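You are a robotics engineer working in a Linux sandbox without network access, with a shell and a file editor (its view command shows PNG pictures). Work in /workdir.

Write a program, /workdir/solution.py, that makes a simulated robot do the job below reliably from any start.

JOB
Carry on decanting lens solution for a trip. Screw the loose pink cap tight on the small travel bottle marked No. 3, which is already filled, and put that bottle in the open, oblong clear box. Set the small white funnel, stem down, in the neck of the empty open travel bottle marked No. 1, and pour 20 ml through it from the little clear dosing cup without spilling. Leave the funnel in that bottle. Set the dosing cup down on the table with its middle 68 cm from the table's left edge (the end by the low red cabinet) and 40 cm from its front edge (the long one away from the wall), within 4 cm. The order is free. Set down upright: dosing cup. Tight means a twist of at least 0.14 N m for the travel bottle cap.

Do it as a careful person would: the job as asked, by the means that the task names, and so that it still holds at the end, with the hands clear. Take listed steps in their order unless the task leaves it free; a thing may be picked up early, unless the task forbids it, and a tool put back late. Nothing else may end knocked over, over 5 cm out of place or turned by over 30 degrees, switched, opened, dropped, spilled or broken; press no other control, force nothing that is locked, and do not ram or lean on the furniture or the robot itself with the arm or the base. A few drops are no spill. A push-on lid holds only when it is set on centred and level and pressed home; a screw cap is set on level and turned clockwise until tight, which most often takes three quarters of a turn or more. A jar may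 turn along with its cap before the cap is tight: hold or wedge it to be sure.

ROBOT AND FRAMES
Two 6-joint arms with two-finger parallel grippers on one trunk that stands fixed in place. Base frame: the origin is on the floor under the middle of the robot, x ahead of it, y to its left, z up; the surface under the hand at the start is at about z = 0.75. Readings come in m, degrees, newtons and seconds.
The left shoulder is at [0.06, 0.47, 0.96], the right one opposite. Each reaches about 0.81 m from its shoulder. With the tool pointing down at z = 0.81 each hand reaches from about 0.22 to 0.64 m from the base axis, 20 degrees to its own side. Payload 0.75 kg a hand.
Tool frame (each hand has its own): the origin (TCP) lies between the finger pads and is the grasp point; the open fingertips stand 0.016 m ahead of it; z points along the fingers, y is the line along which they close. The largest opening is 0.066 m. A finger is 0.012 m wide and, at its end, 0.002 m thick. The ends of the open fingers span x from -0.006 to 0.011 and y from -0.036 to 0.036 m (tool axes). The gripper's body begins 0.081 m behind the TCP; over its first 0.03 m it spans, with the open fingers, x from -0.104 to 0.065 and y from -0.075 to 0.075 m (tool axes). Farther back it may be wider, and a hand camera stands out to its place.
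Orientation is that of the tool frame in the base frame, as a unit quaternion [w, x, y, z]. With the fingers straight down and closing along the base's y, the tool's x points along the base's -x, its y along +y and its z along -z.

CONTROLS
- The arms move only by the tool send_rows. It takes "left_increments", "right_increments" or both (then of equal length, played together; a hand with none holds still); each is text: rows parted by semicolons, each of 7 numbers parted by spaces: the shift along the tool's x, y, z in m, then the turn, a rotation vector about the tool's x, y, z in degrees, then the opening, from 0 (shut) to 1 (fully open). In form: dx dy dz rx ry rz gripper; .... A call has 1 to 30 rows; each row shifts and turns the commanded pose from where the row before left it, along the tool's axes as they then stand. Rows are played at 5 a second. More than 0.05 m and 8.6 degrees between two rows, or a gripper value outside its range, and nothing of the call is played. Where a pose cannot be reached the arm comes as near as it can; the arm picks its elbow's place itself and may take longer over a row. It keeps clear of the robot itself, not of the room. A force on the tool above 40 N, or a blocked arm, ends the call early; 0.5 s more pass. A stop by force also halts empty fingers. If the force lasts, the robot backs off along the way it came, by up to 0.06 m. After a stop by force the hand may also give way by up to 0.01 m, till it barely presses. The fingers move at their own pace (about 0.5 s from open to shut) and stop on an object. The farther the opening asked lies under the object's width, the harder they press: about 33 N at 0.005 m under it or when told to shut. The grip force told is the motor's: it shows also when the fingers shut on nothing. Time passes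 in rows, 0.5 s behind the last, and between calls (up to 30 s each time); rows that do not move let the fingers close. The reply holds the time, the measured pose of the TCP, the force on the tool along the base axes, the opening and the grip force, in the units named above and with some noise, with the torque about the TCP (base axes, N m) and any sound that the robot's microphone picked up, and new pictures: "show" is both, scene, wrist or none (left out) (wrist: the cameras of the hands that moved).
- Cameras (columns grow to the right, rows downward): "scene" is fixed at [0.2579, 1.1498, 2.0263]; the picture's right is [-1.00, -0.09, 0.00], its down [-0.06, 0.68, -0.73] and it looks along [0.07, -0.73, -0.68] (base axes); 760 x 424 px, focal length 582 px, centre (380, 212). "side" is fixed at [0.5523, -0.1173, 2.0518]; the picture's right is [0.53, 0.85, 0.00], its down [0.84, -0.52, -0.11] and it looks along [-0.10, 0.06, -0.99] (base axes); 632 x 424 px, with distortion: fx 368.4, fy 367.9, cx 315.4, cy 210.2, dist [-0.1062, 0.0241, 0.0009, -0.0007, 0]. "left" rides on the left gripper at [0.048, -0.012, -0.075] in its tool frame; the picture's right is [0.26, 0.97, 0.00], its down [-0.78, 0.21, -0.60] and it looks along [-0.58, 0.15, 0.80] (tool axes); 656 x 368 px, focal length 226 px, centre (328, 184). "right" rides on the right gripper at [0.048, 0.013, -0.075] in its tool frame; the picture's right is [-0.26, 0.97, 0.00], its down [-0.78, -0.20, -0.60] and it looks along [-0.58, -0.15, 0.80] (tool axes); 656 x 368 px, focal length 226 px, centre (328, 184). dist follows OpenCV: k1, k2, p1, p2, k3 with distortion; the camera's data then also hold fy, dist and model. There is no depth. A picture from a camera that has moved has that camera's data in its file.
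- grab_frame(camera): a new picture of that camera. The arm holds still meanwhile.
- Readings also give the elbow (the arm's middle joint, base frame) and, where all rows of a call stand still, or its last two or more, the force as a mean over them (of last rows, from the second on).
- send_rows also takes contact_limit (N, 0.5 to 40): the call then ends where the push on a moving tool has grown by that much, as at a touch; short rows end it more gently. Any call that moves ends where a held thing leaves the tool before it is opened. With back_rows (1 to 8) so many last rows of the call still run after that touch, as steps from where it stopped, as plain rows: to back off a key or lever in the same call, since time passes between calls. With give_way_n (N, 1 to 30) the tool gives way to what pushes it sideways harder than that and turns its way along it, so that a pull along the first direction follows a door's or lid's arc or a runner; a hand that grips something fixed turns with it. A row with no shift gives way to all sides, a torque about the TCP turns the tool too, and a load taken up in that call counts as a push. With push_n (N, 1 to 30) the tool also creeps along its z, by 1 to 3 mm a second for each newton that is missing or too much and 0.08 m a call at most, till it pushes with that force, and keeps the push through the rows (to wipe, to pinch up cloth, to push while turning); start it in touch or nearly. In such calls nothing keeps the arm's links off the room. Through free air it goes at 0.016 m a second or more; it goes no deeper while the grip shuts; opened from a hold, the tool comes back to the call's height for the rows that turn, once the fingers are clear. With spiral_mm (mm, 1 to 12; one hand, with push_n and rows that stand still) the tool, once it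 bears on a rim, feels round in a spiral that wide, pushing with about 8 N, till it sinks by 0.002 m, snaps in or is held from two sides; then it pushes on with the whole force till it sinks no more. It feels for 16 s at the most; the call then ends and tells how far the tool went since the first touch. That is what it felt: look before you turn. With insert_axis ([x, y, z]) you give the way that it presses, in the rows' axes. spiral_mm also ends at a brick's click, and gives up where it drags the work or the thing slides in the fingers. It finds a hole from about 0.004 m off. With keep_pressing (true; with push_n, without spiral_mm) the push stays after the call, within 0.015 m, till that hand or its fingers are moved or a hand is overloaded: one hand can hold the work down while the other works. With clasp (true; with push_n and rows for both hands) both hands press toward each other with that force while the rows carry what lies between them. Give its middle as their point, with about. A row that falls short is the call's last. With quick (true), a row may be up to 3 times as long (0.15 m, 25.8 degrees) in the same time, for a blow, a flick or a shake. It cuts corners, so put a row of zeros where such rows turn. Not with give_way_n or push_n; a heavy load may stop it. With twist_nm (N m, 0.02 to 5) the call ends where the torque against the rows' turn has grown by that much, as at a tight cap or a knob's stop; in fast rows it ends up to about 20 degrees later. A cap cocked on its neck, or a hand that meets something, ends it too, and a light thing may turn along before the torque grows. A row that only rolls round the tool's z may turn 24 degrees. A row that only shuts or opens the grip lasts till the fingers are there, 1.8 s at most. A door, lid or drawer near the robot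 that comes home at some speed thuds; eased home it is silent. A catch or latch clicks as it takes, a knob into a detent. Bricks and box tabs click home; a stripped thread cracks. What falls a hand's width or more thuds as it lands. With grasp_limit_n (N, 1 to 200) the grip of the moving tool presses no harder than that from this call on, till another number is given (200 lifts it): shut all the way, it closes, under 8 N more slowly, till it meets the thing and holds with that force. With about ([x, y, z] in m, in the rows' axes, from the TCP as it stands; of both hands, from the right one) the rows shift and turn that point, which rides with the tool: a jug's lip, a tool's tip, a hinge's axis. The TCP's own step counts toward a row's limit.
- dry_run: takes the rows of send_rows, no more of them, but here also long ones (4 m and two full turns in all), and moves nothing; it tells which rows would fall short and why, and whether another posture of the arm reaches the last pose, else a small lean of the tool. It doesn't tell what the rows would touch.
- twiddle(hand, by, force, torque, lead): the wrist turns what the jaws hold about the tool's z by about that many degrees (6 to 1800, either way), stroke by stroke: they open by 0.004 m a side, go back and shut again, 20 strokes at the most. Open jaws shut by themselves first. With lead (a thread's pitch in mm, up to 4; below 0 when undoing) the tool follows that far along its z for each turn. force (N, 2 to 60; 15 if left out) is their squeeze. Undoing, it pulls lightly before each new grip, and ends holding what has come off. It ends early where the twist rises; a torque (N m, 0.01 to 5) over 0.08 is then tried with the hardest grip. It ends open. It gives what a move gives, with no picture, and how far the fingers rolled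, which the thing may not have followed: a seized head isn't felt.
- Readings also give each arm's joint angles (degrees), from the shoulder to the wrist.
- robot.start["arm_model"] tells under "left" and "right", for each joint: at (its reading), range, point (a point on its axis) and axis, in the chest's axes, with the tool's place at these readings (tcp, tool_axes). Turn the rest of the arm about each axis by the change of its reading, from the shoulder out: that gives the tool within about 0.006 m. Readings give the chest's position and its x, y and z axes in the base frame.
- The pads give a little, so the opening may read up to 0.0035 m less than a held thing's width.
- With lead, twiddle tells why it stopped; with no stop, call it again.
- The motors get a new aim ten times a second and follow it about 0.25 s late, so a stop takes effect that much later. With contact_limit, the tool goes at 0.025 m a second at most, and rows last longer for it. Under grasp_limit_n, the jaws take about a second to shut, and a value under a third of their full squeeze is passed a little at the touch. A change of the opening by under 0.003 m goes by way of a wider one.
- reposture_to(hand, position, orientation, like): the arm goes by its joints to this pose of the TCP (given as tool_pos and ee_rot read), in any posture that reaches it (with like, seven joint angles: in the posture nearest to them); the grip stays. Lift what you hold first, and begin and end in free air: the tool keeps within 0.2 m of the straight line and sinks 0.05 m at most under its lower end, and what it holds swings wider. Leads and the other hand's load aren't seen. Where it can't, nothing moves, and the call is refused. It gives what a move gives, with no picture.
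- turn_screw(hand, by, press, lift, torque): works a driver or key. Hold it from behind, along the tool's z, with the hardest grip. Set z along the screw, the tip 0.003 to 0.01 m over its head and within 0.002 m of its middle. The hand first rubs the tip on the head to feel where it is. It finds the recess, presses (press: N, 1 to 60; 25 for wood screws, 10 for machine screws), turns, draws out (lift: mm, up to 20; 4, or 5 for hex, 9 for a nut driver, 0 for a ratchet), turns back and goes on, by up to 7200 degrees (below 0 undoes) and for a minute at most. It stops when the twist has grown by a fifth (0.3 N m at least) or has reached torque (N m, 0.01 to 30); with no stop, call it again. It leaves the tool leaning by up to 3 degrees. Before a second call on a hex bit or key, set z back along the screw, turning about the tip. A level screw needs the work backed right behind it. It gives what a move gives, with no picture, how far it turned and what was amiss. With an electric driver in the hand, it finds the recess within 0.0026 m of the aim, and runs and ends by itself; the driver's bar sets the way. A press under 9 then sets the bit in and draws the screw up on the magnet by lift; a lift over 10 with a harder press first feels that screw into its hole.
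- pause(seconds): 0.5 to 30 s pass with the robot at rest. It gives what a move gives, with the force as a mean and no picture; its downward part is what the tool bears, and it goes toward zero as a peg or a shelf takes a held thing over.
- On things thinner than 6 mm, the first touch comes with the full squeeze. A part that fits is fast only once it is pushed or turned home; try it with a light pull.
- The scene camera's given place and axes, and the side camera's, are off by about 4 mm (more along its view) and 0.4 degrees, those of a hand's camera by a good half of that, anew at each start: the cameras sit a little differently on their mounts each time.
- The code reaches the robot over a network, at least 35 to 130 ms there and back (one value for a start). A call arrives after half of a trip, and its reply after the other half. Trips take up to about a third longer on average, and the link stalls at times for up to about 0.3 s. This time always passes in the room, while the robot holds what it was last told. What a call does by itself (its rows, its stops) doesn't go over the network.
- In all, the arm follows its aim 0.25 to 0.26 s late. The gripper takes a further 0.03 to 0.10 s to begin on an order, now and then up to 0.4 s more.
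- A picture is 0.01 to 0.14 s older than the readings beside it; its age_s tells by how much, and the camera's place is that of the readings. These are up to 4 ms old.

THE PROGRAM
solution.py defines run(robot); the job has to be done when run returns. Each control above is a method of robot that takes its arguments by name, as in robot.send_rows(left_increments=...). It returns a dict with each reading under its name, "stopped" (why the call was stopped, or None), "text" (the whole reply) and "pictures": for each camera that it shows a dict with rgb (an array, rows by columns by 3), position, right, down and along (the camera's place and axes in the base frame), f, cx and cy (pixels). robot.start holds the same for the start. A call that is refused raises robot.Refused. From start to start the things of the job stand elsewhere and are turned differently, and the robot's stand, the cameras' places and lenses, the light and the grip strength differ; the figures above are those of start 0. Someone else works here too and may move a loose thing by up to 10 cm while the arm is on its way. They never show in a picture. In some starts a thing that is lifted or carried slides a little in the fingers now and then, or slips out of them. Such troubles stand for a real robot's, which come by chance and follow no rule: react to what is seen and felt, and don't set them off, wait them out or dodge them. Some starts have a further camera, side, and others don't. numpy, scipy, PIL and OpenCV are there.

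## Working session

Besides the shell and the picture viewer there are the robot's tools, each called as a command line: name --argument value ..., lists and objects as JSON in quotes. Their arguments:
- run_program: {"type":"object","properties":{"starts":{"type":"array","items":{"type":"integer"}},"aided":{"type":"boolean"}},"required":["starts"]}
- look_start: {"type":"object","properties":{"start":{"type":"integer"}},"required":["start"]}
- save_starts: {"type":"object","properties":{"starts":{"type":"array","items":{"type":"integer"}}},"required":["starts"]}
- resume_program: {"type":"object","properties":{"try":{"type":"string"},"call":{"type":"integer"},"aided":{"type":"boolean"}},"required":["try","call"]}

Start 0 reads:
t: 0.0
left_tool_pos: [0.3222, 0.7233, 1.0623]
left_ee_rot: [-0.014, -0.001, 1.0, -0.013]
left_wrist_force: [0.3, -0.1, -0.3]
left_moment: [0.01, 0.03, 0.05]
left_finger_gap: 0.066
left_finger_force: 0.1
left_joint angles: [-44.0, 2.4, 0.0, 86.7, 0.0, 93.1, -44.0]
left_elbow: [0.112, 0.52, 1.2569]
right_tool_pos: [0.3295, -0.1288, 1.0354]
right_ee_rot: [-0.004, -0.001, 1.0, -0.005]
right_wrist_force: [0.5, 0.4, 1.2]
right_moment: [-0.07, 0.02, -0.02]
right_finger_gap: 0.066
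right_finger_force: 0.0
right_joint angles: [51.7, 15.4, 0.0, 74.3, 0.0, 91.0, 51.5]
right_elbow: [0.1449, -0.362, 1.233]
chest position: [-0.0, -0.0, 0.96]
chest axes: [[1.0, 0.0, 0.0], [0.0, 1.0, 0.0], [0.0, 0.0, 1.0]]
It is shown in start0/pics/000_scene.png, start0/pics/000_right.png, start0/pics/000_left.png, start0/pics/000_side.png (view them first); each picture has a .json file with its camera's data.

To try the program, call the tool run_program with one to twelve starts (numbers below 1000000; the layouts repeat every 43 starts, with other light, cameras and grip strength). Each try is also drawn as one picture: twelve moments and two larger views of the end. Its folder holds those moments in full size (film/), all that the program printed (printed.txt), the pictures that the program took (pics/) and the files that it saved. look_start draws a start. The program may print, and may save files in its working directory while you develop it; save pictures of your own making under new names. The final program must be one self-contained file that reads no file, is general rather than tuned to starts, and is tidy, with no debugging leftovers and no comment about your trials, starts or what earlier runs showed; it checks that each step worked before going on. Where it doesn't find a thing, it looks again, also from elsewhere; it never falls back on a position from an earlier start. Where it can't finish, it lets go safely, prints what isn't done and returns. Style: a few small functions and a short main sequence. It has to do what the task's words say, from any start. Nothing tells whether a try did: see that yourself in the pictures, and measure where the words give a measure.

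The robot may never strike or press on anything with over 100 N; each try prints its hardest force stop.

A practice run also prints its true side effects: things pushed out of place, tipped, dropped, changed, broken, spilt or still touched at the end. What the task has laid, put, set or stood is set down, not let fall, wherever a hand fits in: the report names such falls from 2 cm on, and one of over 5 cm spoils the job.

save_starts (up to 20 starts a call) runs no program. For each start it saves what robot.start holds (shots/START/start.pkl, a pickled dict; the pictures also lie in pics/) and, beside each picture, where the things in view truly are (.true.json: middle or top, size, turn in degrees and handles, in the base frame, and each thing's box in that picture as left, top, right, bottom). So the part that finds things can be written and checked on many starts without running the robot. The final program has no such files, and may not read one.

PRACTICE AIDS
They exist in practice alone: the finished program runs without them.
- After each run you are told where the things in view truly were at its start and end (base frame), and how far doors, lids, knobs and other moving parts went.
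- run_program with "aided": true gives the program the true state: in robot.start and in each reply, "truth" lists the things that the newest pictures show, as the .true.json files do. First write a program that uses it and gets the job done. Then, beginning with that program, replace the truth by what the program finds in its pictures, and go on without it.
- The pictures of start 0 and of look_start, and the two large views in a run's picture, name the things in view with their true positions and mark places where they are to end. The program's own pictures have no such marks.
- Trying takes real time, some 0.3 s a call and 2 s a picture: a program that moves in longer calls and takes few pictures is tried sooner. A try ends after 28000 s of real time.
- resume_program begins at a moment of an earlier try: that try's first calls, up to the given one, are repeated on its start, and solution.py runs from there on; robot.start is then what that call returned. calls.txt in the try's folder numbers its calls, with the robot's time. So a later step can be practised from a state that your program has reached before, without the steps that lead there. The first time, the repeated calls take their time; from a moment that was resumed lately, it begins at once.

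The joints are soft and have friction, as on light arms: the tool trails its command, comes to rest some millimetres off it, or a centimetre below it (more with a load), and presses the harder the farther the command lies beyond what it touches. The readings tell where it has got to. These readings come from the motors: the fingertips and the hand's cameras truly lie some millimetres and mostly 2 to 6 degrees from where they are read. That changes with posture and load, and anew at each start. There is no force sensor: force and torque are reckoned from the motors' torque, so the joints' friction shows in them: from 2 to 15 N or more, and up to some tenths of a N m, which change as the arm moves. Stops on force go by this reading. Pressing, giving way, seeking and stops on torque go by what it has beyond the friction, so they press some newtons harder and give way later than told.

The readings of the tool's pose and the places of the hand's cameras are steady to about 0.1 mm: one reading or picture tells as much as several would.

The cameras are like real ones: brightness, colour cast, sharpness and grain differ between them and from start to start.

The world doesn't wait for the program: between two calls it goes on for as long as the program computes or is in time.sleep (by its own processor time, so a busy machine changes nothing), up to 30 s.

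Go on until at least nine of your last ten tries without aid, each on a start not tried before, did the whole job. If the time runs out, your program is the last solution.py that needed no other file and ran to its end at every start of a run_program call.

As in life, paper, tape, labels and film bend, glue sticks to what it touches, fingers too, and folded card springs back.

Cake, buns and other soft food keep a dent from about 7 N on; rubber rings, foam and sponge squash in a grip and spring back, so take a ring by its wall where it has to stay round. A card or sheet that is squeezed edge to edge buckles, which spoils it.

```bash
cd /workdir; ls -laR . | head -50; cat start0/pics/*.json; nproc; free -g; python3 -c "import sys, numpy, scipy, cv2, PIL; print(sys.version, numpy.__version__, scipy.__version__, cv2.__version__, PIL.__version__)"
```

```text
.:
total 16
drwxr-xr-x  4 agent agent 4096 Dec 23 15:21 .
drwxr-xr-x 22 root  root  4096 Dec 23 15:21 ..
drwxr-xr-x  2 agent agent 4096 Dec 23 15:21 pics
drwxr-xr-x  3 agent agent 4096 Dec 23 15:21 start0

./pics:
total 8
drwxr-xr-x 2 agent agent 4096 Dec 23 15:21 .
drwxr-xr-x 4 agent agent 4096 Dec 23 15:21 ..

./start0:
total 12
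drwxr-xr-x 3 agent agent 4096 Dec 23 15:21 .
drwxr-xr-x 4 agent agent 4096 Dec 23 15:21 ..
drwxr-xr-x 2 agent agent 4096 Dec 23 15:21 pics

./start0/pics:
total 1460
drwxr-xr-x 2 agent agent   4096 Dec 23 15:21 .
drwxr-xr-x 3 agent agent   4096 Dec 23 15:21 ..
-rw-r--r-- 1 agent agent    197 Jan  1  1970 000_left.json
-rw-r--r-- 1 agent agent 287156 Jan  1  1970 000_left.png
-rw-r--r-- 1 agent agent    199 Jan  1  1970 000_right.json
-rw-r--r-- 1 agent agent 307198 Jan  1  1970 000_right.png
-rw-r--r-- 1 agent agent    198 Jan  1  1970 000_scene.json
-rw-r--r-- 1 agent agent 497488 Jan  1  1970 000_scene.png
-rw-r--r-- 1 agent agent    277 Jan  1  1970 000_side.json
-rw-r--r-- 1 agent agent 371151 Jan  1  1970 000_side.png
{"position": [0.276, 0.7123, 1.1397], "right": [-0.256, 0.9664, -0.0201], "down": [0.7916, 0.2215, 0.5695], "along": [0.5549, 0.1299, -0.8217], "f": 225.6, "cx": 328.0, "cy": 184.0, "age_s": 0.035}{"position": [0.2819, -0.1156, 1.1112], "right": [0.2553, 0.9668, -0.0115], "down": [0.7796, -0.1988, 0.594], "along": [0.572, -0.1606, -0.8044], "f": 225.6, "cx": 328.0, "cy": 184.0, "age_s": 0.024}{"position": [0.2579, 1.1498, 2.0263], "right": [-0.9958, -0.0911, 0.0], "down": [-0.062, 0.6778, -0.7326], "along": [0.0668, -0.7296, -0.6806], "f": 582.5, "cx": 380.0, "cy": 212.0, "age_s": 0.074}{"position": [0.5523, -0.1173, 2.0518], "right": [0.5281, 0.8492, 0.0], "down": [0.8438, -0.5248, -0.1121], "along": [-0.0952, 0.0592, -0.9937], "f": 368.4, "cx": 315.4, "cy": 210.2, "fy": 367.9, "dist": [-0.1062, 0.0241, 0.0009, -0.0007, 0], "model": "radial", "age_s": 0.059}2
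               total        used        free      shared  buff/cache   available
Mem:               3           0           3           0           0           3
Swap:              0           0           0
3.13.15 (main, Aug  5 2026, 12:25:43) [GCC 15.3.0] 2.3.5 1.16.1 4.12.0 12.3.0
```

View /workdir/start0/pics/000_scene.png

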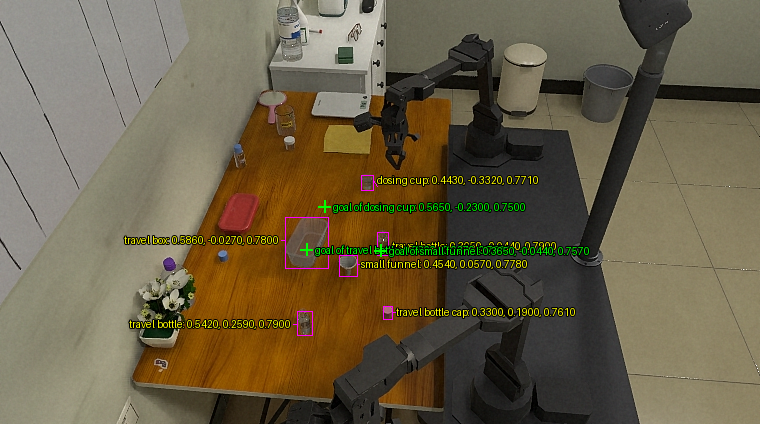

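View /workdir/start0/pics/000_right.png

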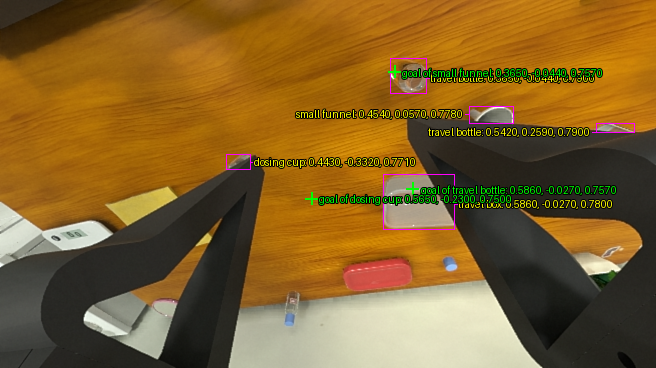

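View /workdir/start0/pics/000_left.png

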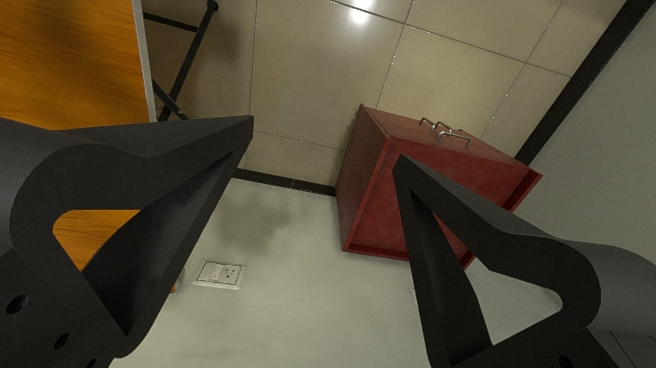

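View /workdir/start0/pics/000_side.png

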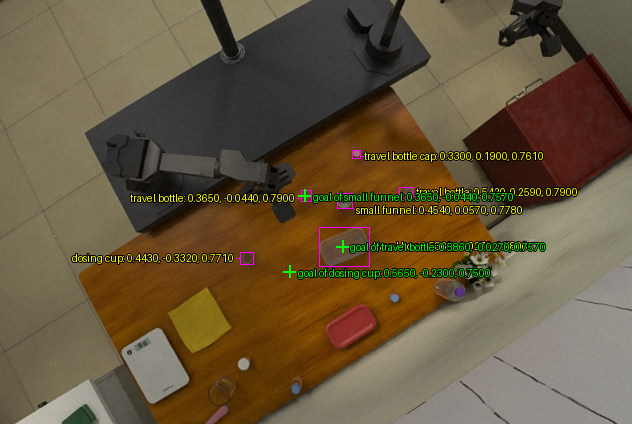

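save_starts --starts '[0,1,2,3,4,5,6,7,8,9,10,11,12,13,14,15,16,17,18,19]'

```text
shots/0: start.pkl, pics/000_scene.true.json, pics/000_right.true.json, pics/000_left.true.json, pics/000_side.true.json
shots/1: start.pkl, pics/000_scene.true.json, pics/000_right.true.json, pics/000_left.true.json, pics/000_side.true.json
shots/2: start.pkl, pics/000_scene.true.json, pics/000_right.true.json, pics/000_left.true.json, pics/000_side.true.json
shots/3: start.pkl, pics/000_scene.true.json, pics/000_right.true.json, pics/000_left.true.json, pics/000_side.true.json
shots/4: start.pkl, pics/000_scene.true.json, pics/000_right.true.json, pics/000_left.true.json, pics/000_side.true.json
shots/5: start.pkl, pics/000_scene.true.json, pics/000_right.true.json, pics/000_left.true.json, pics/000_side.true.json
shots/6: start.pkl, pics/000_scene.true.json, pics/000_right.true.json, pics/000_left.true.json, pics/000_side.true.json
shots/7: start.pkl, pics/000_scene.true.json, pics/000_right.true.json, pics/000_left.true.json, pics/000_side.true.json
shots/8: start.pkl, pics/000_scene.true.json, pics/000_right.true.json, pics/000_left.true.json, pics/000_side.true.json
shots/9: start.pkl, pics/000_scene.true.json, pics/000_right.true.json, pics/000_left.true.json, pics/000_side.true.json
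shots/10: start.pkl, pics/000_scene.true.json, pics/000_right.true.json, pics/000_left.true.json, pics/000_side.true.json
shots/11: start.pkl, pics/000_scene.true.json, pics/000_right.true.json, pics/000_left.true.json, pics/000_side.true.json
shots/12: start.pkl, pics/000_scene.true.json, pics/000_right.true.json, pics/000_left.true.json, pics/000_side.true.json
shots/13: start.pkl, pics/000_scene.true.json, pics/000_right.true.json, pics/000_left.true.json, pics/000_side.true.json
shots/14: start.pkl, pics/000_scene.true.json, pics/000_right.true.json, pics/000_left.true.json, pics/000_side.true.json
shots/15: start.pkl, pics/000_scene.true.json, pics/000_right.true.json, pics/000_left.true.json, pics/000_side.true.json
shots/16: start.pkl, pics/000_scene.true.json, pics/000_right.true.json, pics/000_left.true.json, pics/000_side.true.json
shots/17: start.pkl, pics/000_scene.true.json, pics/000_right.true.json, pics/000_left.true.json, pics/000_side.true.json
shots/18: start.pkl, pics/000_scene.true.json, pics/000_right.true.json, pics/000_left.true.json, pics/000_side.true.json
shots/19: start.pkl, pics/000_scene.true.json, pics/000_right.true.json, pics/000_left.true.json, pics/000_side.true.json
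```

```bash
cd /workdir; ls -la shots/0 shots/0/pics; for c in scene right left side; do cat shots/0/pics/000_$c.true.json; echo; done; python3 -c "
import pickle, pprint
s=pickle.load(open('shots/0/start.pkl','rb'))
for k,v in s.items():
    if k=='pictures':
        for c,p in v.items(): print(c,{a:(b if a!='rgb' else b.shape) for a,b in p.items()})
    else:
        print(k, repr(v))
"
```

```text
shots/0:
total 3164
drwxr-xr-x  3 agent agent    4096 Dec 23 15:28 .
drwxr-xr-x 22 agent agent    4096 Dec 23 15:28 ..
drwxr-xr-x  2 agent agent    4096 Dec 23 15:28 pics
-rw-r--r--  1 agent agent 3224215 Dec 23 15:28 start.pkl

shots/0/pics:
total 1516
drwxr-xr-x 2 agent agent   4096 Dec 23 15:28 .
drwxr-xr-x 3 agent agent   4096 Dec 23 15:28 ..
-rw-r--r-- 1 agent agent    197 Jan  1  1970 000_left.json
-rw-r--r-- 1 agent agent 305726 Jan  1  1970 000_left.png
-rw-r--r-- 1 agent agent    970 Jan  1  1970 000_left.true.json
-rw-r--r-- 1 agent agent    199 Jan  1  1970 000_right.json
-rw-r--r-- 1 agent agent 309696 Jan  1  1970 000_right.png
-rw-r--r-- 1 agent agent   1113 Jan  1  1970 000_right.true.json
-rw-r--r-- 1 agent agent    198 Jan  1  1970 000_scene.json
-rw-r--r-- 1 agent agent 511872 Jan  1  1970 000_scene.png
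-rw-r--r-- 1 agent agent   1144 Jan  1  1970 000_scene.true.json
-rw-r--r-- 1 agent agent    277 Jan  1  1970 000_side.json
-rw-r--r-- 1 agent agent 379883 Jan  1  1970 000_side.png
-rw-r--r-- 1 agent agent   1144 Jan  1  1970 000_side.true.json
{"time_s": 0.0, "things": [{"name": "travel bottle", "centre": [0.542, 0.259, 0.79], "size": [0.034, 0.034, 0.08], "yaw": 51.0, "tilt": 0, "foot_top_z": [0.75, 0.829], "box": [297, 311, 312, 335]}, {"name": "travel box", "centre": [0.586, -0.027, 0.78], "size": [0.162, 0.09, 0.061], "yaw": 80.0, "tilt": 0, "foot_top_z": [0.75, 0.811], "box": [285, 217, 328, 268]}, {"name": "small funnel", "centre": [0.454, 0.057, 0.778], "size": [0.051, 0.051, 0.056], "yaw": 42.0, "tilt": 0, "foot_top_z": [0.75, 0.806], "box": [339, 255, 357, 276]}, {"name": "travel bottle", "centre": [0.365, -0.044, 0.79], "size": [0.034, 0.034, 0.08], "yaw": 59.0, "tilt": 0, "foot_top_z": [0.75, 0.829], "box": [377, 232, 388, 255]}, {"name": "dosing cup", "centre": [0.443, -0.332, 0.771], "size": [0.041, 0.041, 0.042], "yaw": -110.0, "tilt": 0, "foot_top_z": [0.75, 0.792], "box": [361, 175, 373, 190]}, {"name": "table", "top": [0.615, -0.02, 0.75], "size": [0.86, 0.38], "yaw": -90.0}, {"name": "travel bottle cap", "centre": [0.33, 0.19, 0.761], "size": [0.026, 0.026, 0.022], "yaw": -90.0, "tilt": 0, "foot_top_z": [0.75, 0.772], "box": [383, 306, 392, 319]}]}
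{"time_s": 0.0, "things": [{"name": "travel bottle", "centre": [0.542, 0.259, 0.79], "size": [0.034, 0.034, 0.08], "yaw": 51.0, "tilt": 0, "foot_top_z": [0.75, 0.829], "box": [596, 123, 634, 132]}, {"name": "travel box", "centre": [0.586, -0.027, 0.78], "size": [0.162, 0.09, 0.061], "yaw": 80.0, "tilt": 0, "foot_top_z": [0.75, 0.811], "box": [383, 174, 454, 229]}, {"name": "small funnel", "centre": [0.454, 0.057, 0.778], "size": [0.051, 0.051, 0.056], "yaw": 42.0, "tilt": 0, "foot_top_z": [0.75, 0.806], "box": [469, 106, 513, 123]}, {"name": "travel bottle", "centre": [0.365, -0.044, 0.79], "size": [0.034, 0.034, 0.08], "yaw": 59.0, "tilt": 0, "foot_top_z": [0.75, 0.829], "box": [390, 58, 426, 93]}, {"name": "dosing cup", "centre": [0.443, -0.332, 0.771], "size": [0.041, 0.041, 0.042], "yaw": -110.0, "tilt": 0, "foot_top_z": [0.75, 0.792], "box": [226, 154, 250, 169]}, {"name": "table", "top": [0.615, -0.02, 0.75], "size": [0.86, 0.38], "yaw": -90.0}, {"name": "travel bottle cap", "centre": [0.33, 0.19, 0.761], "size": [0.026, 0.026, 0.022], "yaw": -90.0, "tilt": 0, "foot_top_z": [0.75, 0.772]}]}
{"time_s": 0.0, "things": [{"name": "travel bottle", "centre": [0.542, 0.259, 0.79], "size": [0.034, 0.034, 0.08], "yaw": 51.0, "tilt": 0, "foot_top_z": [0.75, 0.829]}, {"name": "travel box", "centre": [0.586, -0.027, 0.78], "size": [0.162, 0.09, 0.061], "yaw": 80.0, "tilt": 0, "foot_top_z": [0.75, 0.811]}, {"name": "small funnel", "centre": [0.454, 0.057, 0.778], "size": [0.051, 0.051, 0.056], "yaw": 42.0, "tilt": 0, "foot_top_z": [0.75, 0.806]}, {"name": "travel bottle", "centre": [0.365, -0.044, 0.79], "size": [0.034, 0.034, 0.08], "yaw": 59.0, "tilt": 0, "foot_top_z": [0.75, 0.829]}, {"name": "dosing cup", "centre": [0.443, -0.332, 0.771], "size": [0.041, 0.041, 0.042], "yaw":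 -110.0, "tilt": 0, "foot_top_z": [0.75, 0.792]}, {"name": "table", "top": [0.615, -0.02, 0.75], "size": [0.86, 0.38], "yaw": -90.0}, {"name": "travel bottle cap", "centre": [0.33, 0.19, 0.761], "size": [0.026, 0.026, 0.022], "yaw": -90.0, "tilt": 0, "foot_top_z": [0.75, 0.772]}]}
{"time_s": 0.0, "things": [{"name": "travel bottle", "centre": [0.542, 0.259, 0.79], "size": [0.034, 0.034, 0.08], "yaw": 51.0, "tilt": 0, "foot_top_z": [0.75, 0.829], "box": [399, 187, 412, 199]}, {"name": "travel box", "centre": [0.586, -0.027, 0.78], "size": [0.162, 0.09, 0.061], "yaw": 80.0, "tilt": 0, "foot_top_z": [0.75, 0.811], "box": [319, 227, 369, 266]}, {"name": "small funnel", "centre": [0.454, 0.057, 0.778], "size": [0.051, 0.051, 0.056], "yaw": 42.0, "tilt": 0, "foot_top_z": [0.75, 0.806], "box": [337, 193, 352, 208]}, {"name": "travel bottle", "centre": [0.365, -0.044, 0.79], "size": [0.034, 0.034, 0.08], "yaw": 59.0, "tilt": 0, "foot_top_z": [0.75, 0.829], "box": [301, 190, 311, 201]}, {"name": "dosing cup", "centre": [0.443, -0.332, 0.771], "size": [0.041, 0.041, 0.042], "yaw": -110.0, "tilt": 0, "foot_top_z": [0.75, 0.792], "box": [240, 252, 253, 264]}, {"name": "table", "top": [0.615, -0.02, 0.75], "size": [0.86, 0.38], "yaw": -90.0}, {"name": "travel bottle cap", "centre": [0.33, 0.19, 0.761], "size": [0.026, 0.026, 0.022], "yaw": -90.0, "tilt": 0, "foot_top_z": [0.75, 0.772], "box": [352, 150, 360, 158]}]}
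stopped None
text 't: 0.0\nleft_tool_pos: [0.3222, 0.7233, 1.0623]\nleft_ee_rot: [-0.014, -0.001, 1.0, -0.013]\nleft_wrist_force: [0.3, -0.1, -0.3]\nleft_moment: [0.01, 0.03, 0.05]\nleft_finger_gap: 0.066\nleft_finger_force: 0.1\nleft_joint angles: [-44.0, 2.4, 0.0, 86.7, 0.0, 93.1, -44.0]\nleft_elbow: [0.112, 0.52, 1.2569]\nright_tool_pos: [0.3295, -0.1288, 1.0354]\nright_ee_rot: [-0.004, -0.001, 1.0, -0.005]\nright_wrist_force: [0.5, 0.4, 1.2]\nright_moment: [-0.07, 0.02, -0.02]\nright_finger_gap: 0.066\nright_finger_force: 0.0\nright_joint angles: [51.7, 15.4, 0.0, 74.3, 0.0, 91.0, 51.5]\nright_elbow: [0.1449, -0.362, 1.233]\nchest position: [-0.0, -0.0, 0.96]\nchest axes: [[1.0, 0.0, 0.0], [0.0, 1.0, 0.0], [0.0, 0.0, 1.0]]'
t 0.0
left_tool_pos [0.3222, 0.7233, 1.0623]
left_ee_rot [-0.014, -0.001, 1.0, -0.013]
left_wrist_force [0.3, -0.1, -0.3]
left_moment [0.01, 0.03, 0.05]
left_finger_gap 0.066
left_finger_force 0.1
left_joint angles [-44.0, 2.4, 0.0, 86.7, 0.0, 93.1, -44.0]
left_elbow [0.112, 0.52, 1.2569]
right_tool_pos [0.3295, -0.1288, 1.0354]
right_ee_rot [-0.004, -0.001, 1.0, -0.005]
right_wrist_force [0.5, 0.4, 1.2]
right_moment [-0.07, 0.02, -0.02]
right_finger_gap 0.066
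right_finger_force 0.0
right_joint angles [51.7, 15.4, 0.0, 74.3, 0.0, 91.0, 51.5]
right_elbow [0.1449, -0.362, 1.233]
chest position [-0.0, -0.0, 0.96]
chest axes [[1.0, 0.0, 0.0], [0.0, 1.0, 0.0], [0.0, 0.0, 1.0]]
scene {'position': array([0.2579, 1.1498, 2.0263]), 'right': array([-0.9958, -0.0911,  0.    ]), 'down': array([-0.062 ,  0.6778, -0.7326]), 'along': array([ 0.0668, -0.7296, -0.6806]), 'f': 582.5, 'cx': 380.0, 'cy': 212.0, 'age_s': 0.074, 'rgb': (424, 760, 3)}
right {'position': array([ 0.2819, -0.1156,  1.1112]), 'right': array([ 0.2553,  0.9668, -0.0115]), 'down': array([ 0.7796, -0.1988,  0.594 ]), 'along': array([ 0.572 , -0.1606, -0.8044]), 'f': 225.6, 'cx': 328.0, 'cy': 184.0, 'age_s': 0.024, 'rgb': (368, 656, 3)}
left {'position': array([0.276 , 0.7123, 1.1397]), 'right': array([-0.256 ,  0.9664, -0.0201]), 'down': array([0.7916, 0.2215, 0.5695]), 'along': array([ 0.5549,  0.1299, -0.8217]), 'f': 225.6, 'cx': 328.0, 'cy': 184.0, 'age_s': 0.035, 'rgb': (368, 656, 3)}
side {'position': array([ 0.5523, -0.1173,  2.0518]), 'right': array([0.5281, 0.8492, 0.    ]), 'down': array([ 0.8438, -0.5248, -0.1121]), 'along': array([-0.0952,  0.0592, -0.9937]), 'f': 368.4, 'cx': 315.4, 'cy': 210.2, 'fy': 367.9, 'dist': array([-0.1062,  0.0241,  0.0009, -0.0007,  0.    ]), 'model': 'radial', 'age_s': 0.059, 'rgb': (424, 632, 3)}
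arm_model {'left': {'at': [-44.0, 2.44, 0.0, 86.68, -0.01, 93.13, -43.95], 'range': [[-175.0, 175.0], [-104.0, 70.0], [0.0, 0.0], [2.0, 178.0], [-175.0, 175.0], [-105.0, 126.0], [-175.0, 175.0]], 'point': [[0.06, 0.47, -0.048], [0.06, 0.47, 0.0], [0.06, 0.47, 0.0], [0.112, 0.5202, 0.2972], [0.2558, 0.6591, 0.3003], [0.3278, 0.7285, 0.3018], [0.3248, 0.7257, 0.1972]], 'axis': [[0.0, 0.0, -1.0], [-0.6946, 0.7194, 0.0], [0.0, 0.0, 0.0], [-0.6946, 0.7194, 0.0], [-0.7193, -0.6945, -0.0154], [-0.6946, 0.7194, 0.0002], [0.0283, 0.0271, 0.9992]], 'slides': [False, False, False, False, False, False, False], 'tcp': [0.3222, 0.7231, 0.1022], 'tool_axes': [[-0.9996, -0.0012, 0.0276], [-0.0019, 0.9996, -0.027], [-0.0275, -0.0271, -0.9993]]}, 'right': {'at': [51.7, 15.4, 0.0, 74.29, 0.0, 91.01, 51.53], 'range': [[-175.0, 175.0], [-104.0, 70.0], [0.0, 0.0], [2.0, 178.0], [-175.0, 175.0], [-105.0, 126.0], [-175.0, 175.0]], 'point': [[0.06, -0.47, -0.0481], [0.06, -0.47, 0.0], [0.06, -0.47, 0.0], [0.1449, -0.3624, 0.2734], [0.2689, -0.2055, 0.2745], [0.3309, -0.127, 0.2751], [0.3301, -0.128, 0.1704]], 'axis': [[0.0, 0.0, 1.0], [-0.7848, 0.6197, 0.0], [0.0, 0.0, 0.0], [-0.7848, 0.6197, 0.0], [0.6197, 0.7848, 0.0056], [-0.7848, 0.6197, 0.0], [-0.0075, -0.0094, -0.9999]], 'slides': [False, False, False, False, False, False, False], 'tcp': [0.3294, -0.1289, 0.0754], 'tool_axes': [[-1.0, -0.0022, 0.0067], [-0.0023, 1.0, -0.0094], [-0.0067, -0.0094, -0.9999]]}}
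```

save_starts --starts '[20,21,22,23,24,25,26,27,28,29,30,31,32]'

```text
shots/20: start.pkl, pics/000_scene.true.json, pics/000_right.true.json, pics/000_left.true.json, pics/000_side.true.json
shots/21: start.pkl, pics/000_scene.true.json, pics/000_right.true.json, pics/000_left.true.json, pics/000_side.true.json
shots/22: start.pkl, pics/000_scene.true.json, pics/000_right.true.json, pics/000_left.true.json, pics/000_side.true.json
shots/23: start.pkl, pics/000_scene.true.json, pics/000_right.true.json, pics/000_left.true.json, pics/000_side.true.json
shots/24: start.pkl, pics/000_scene.true.json, pics/000_right.true.json, pics/000_left.true.json, pics/000_side.true.json
shots/25: start.pkl, pics/000_scene.true.json, pics/000_right.true.json, pics/000_left.true.json, pics/000_side.true.json
shots/26: start.pkl, pics/000_scene.true.json, pics/000_right.true.json, pics/000_left.true.json, pics/000_side.true.json
shots/27: start.pkl, pics/000_scene.true.json, pics/000_right.true.json, pics/000_left.true.json, pics/000_side.true.json
shots/28: start.pkl, pics/000_scene.true.json, pics/000_right.true.json, pics/000_left.true.json, pics/000_side.true.json
shots/29: start.pkl, pics/000_scene.true.json, pics/000_right.true.json, pics/000_left.true.json, pics/000_side.true.json
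shots/30: start.pkl, pics/000_scene.true.json, pics/000_right.true.json, pics/000_left.true.json, pics/000_side.true.json
shots/31: start.pkl, pics/000_scene.true.json, pics/000_right.true.json, pics/000_left.true.json, pics/000_side.true.json
shots/32: start.pkl, pics/000_scene.true.json, pics/000_right.true.json, pics/000_left.true.json, pics/000_side.true.json
```

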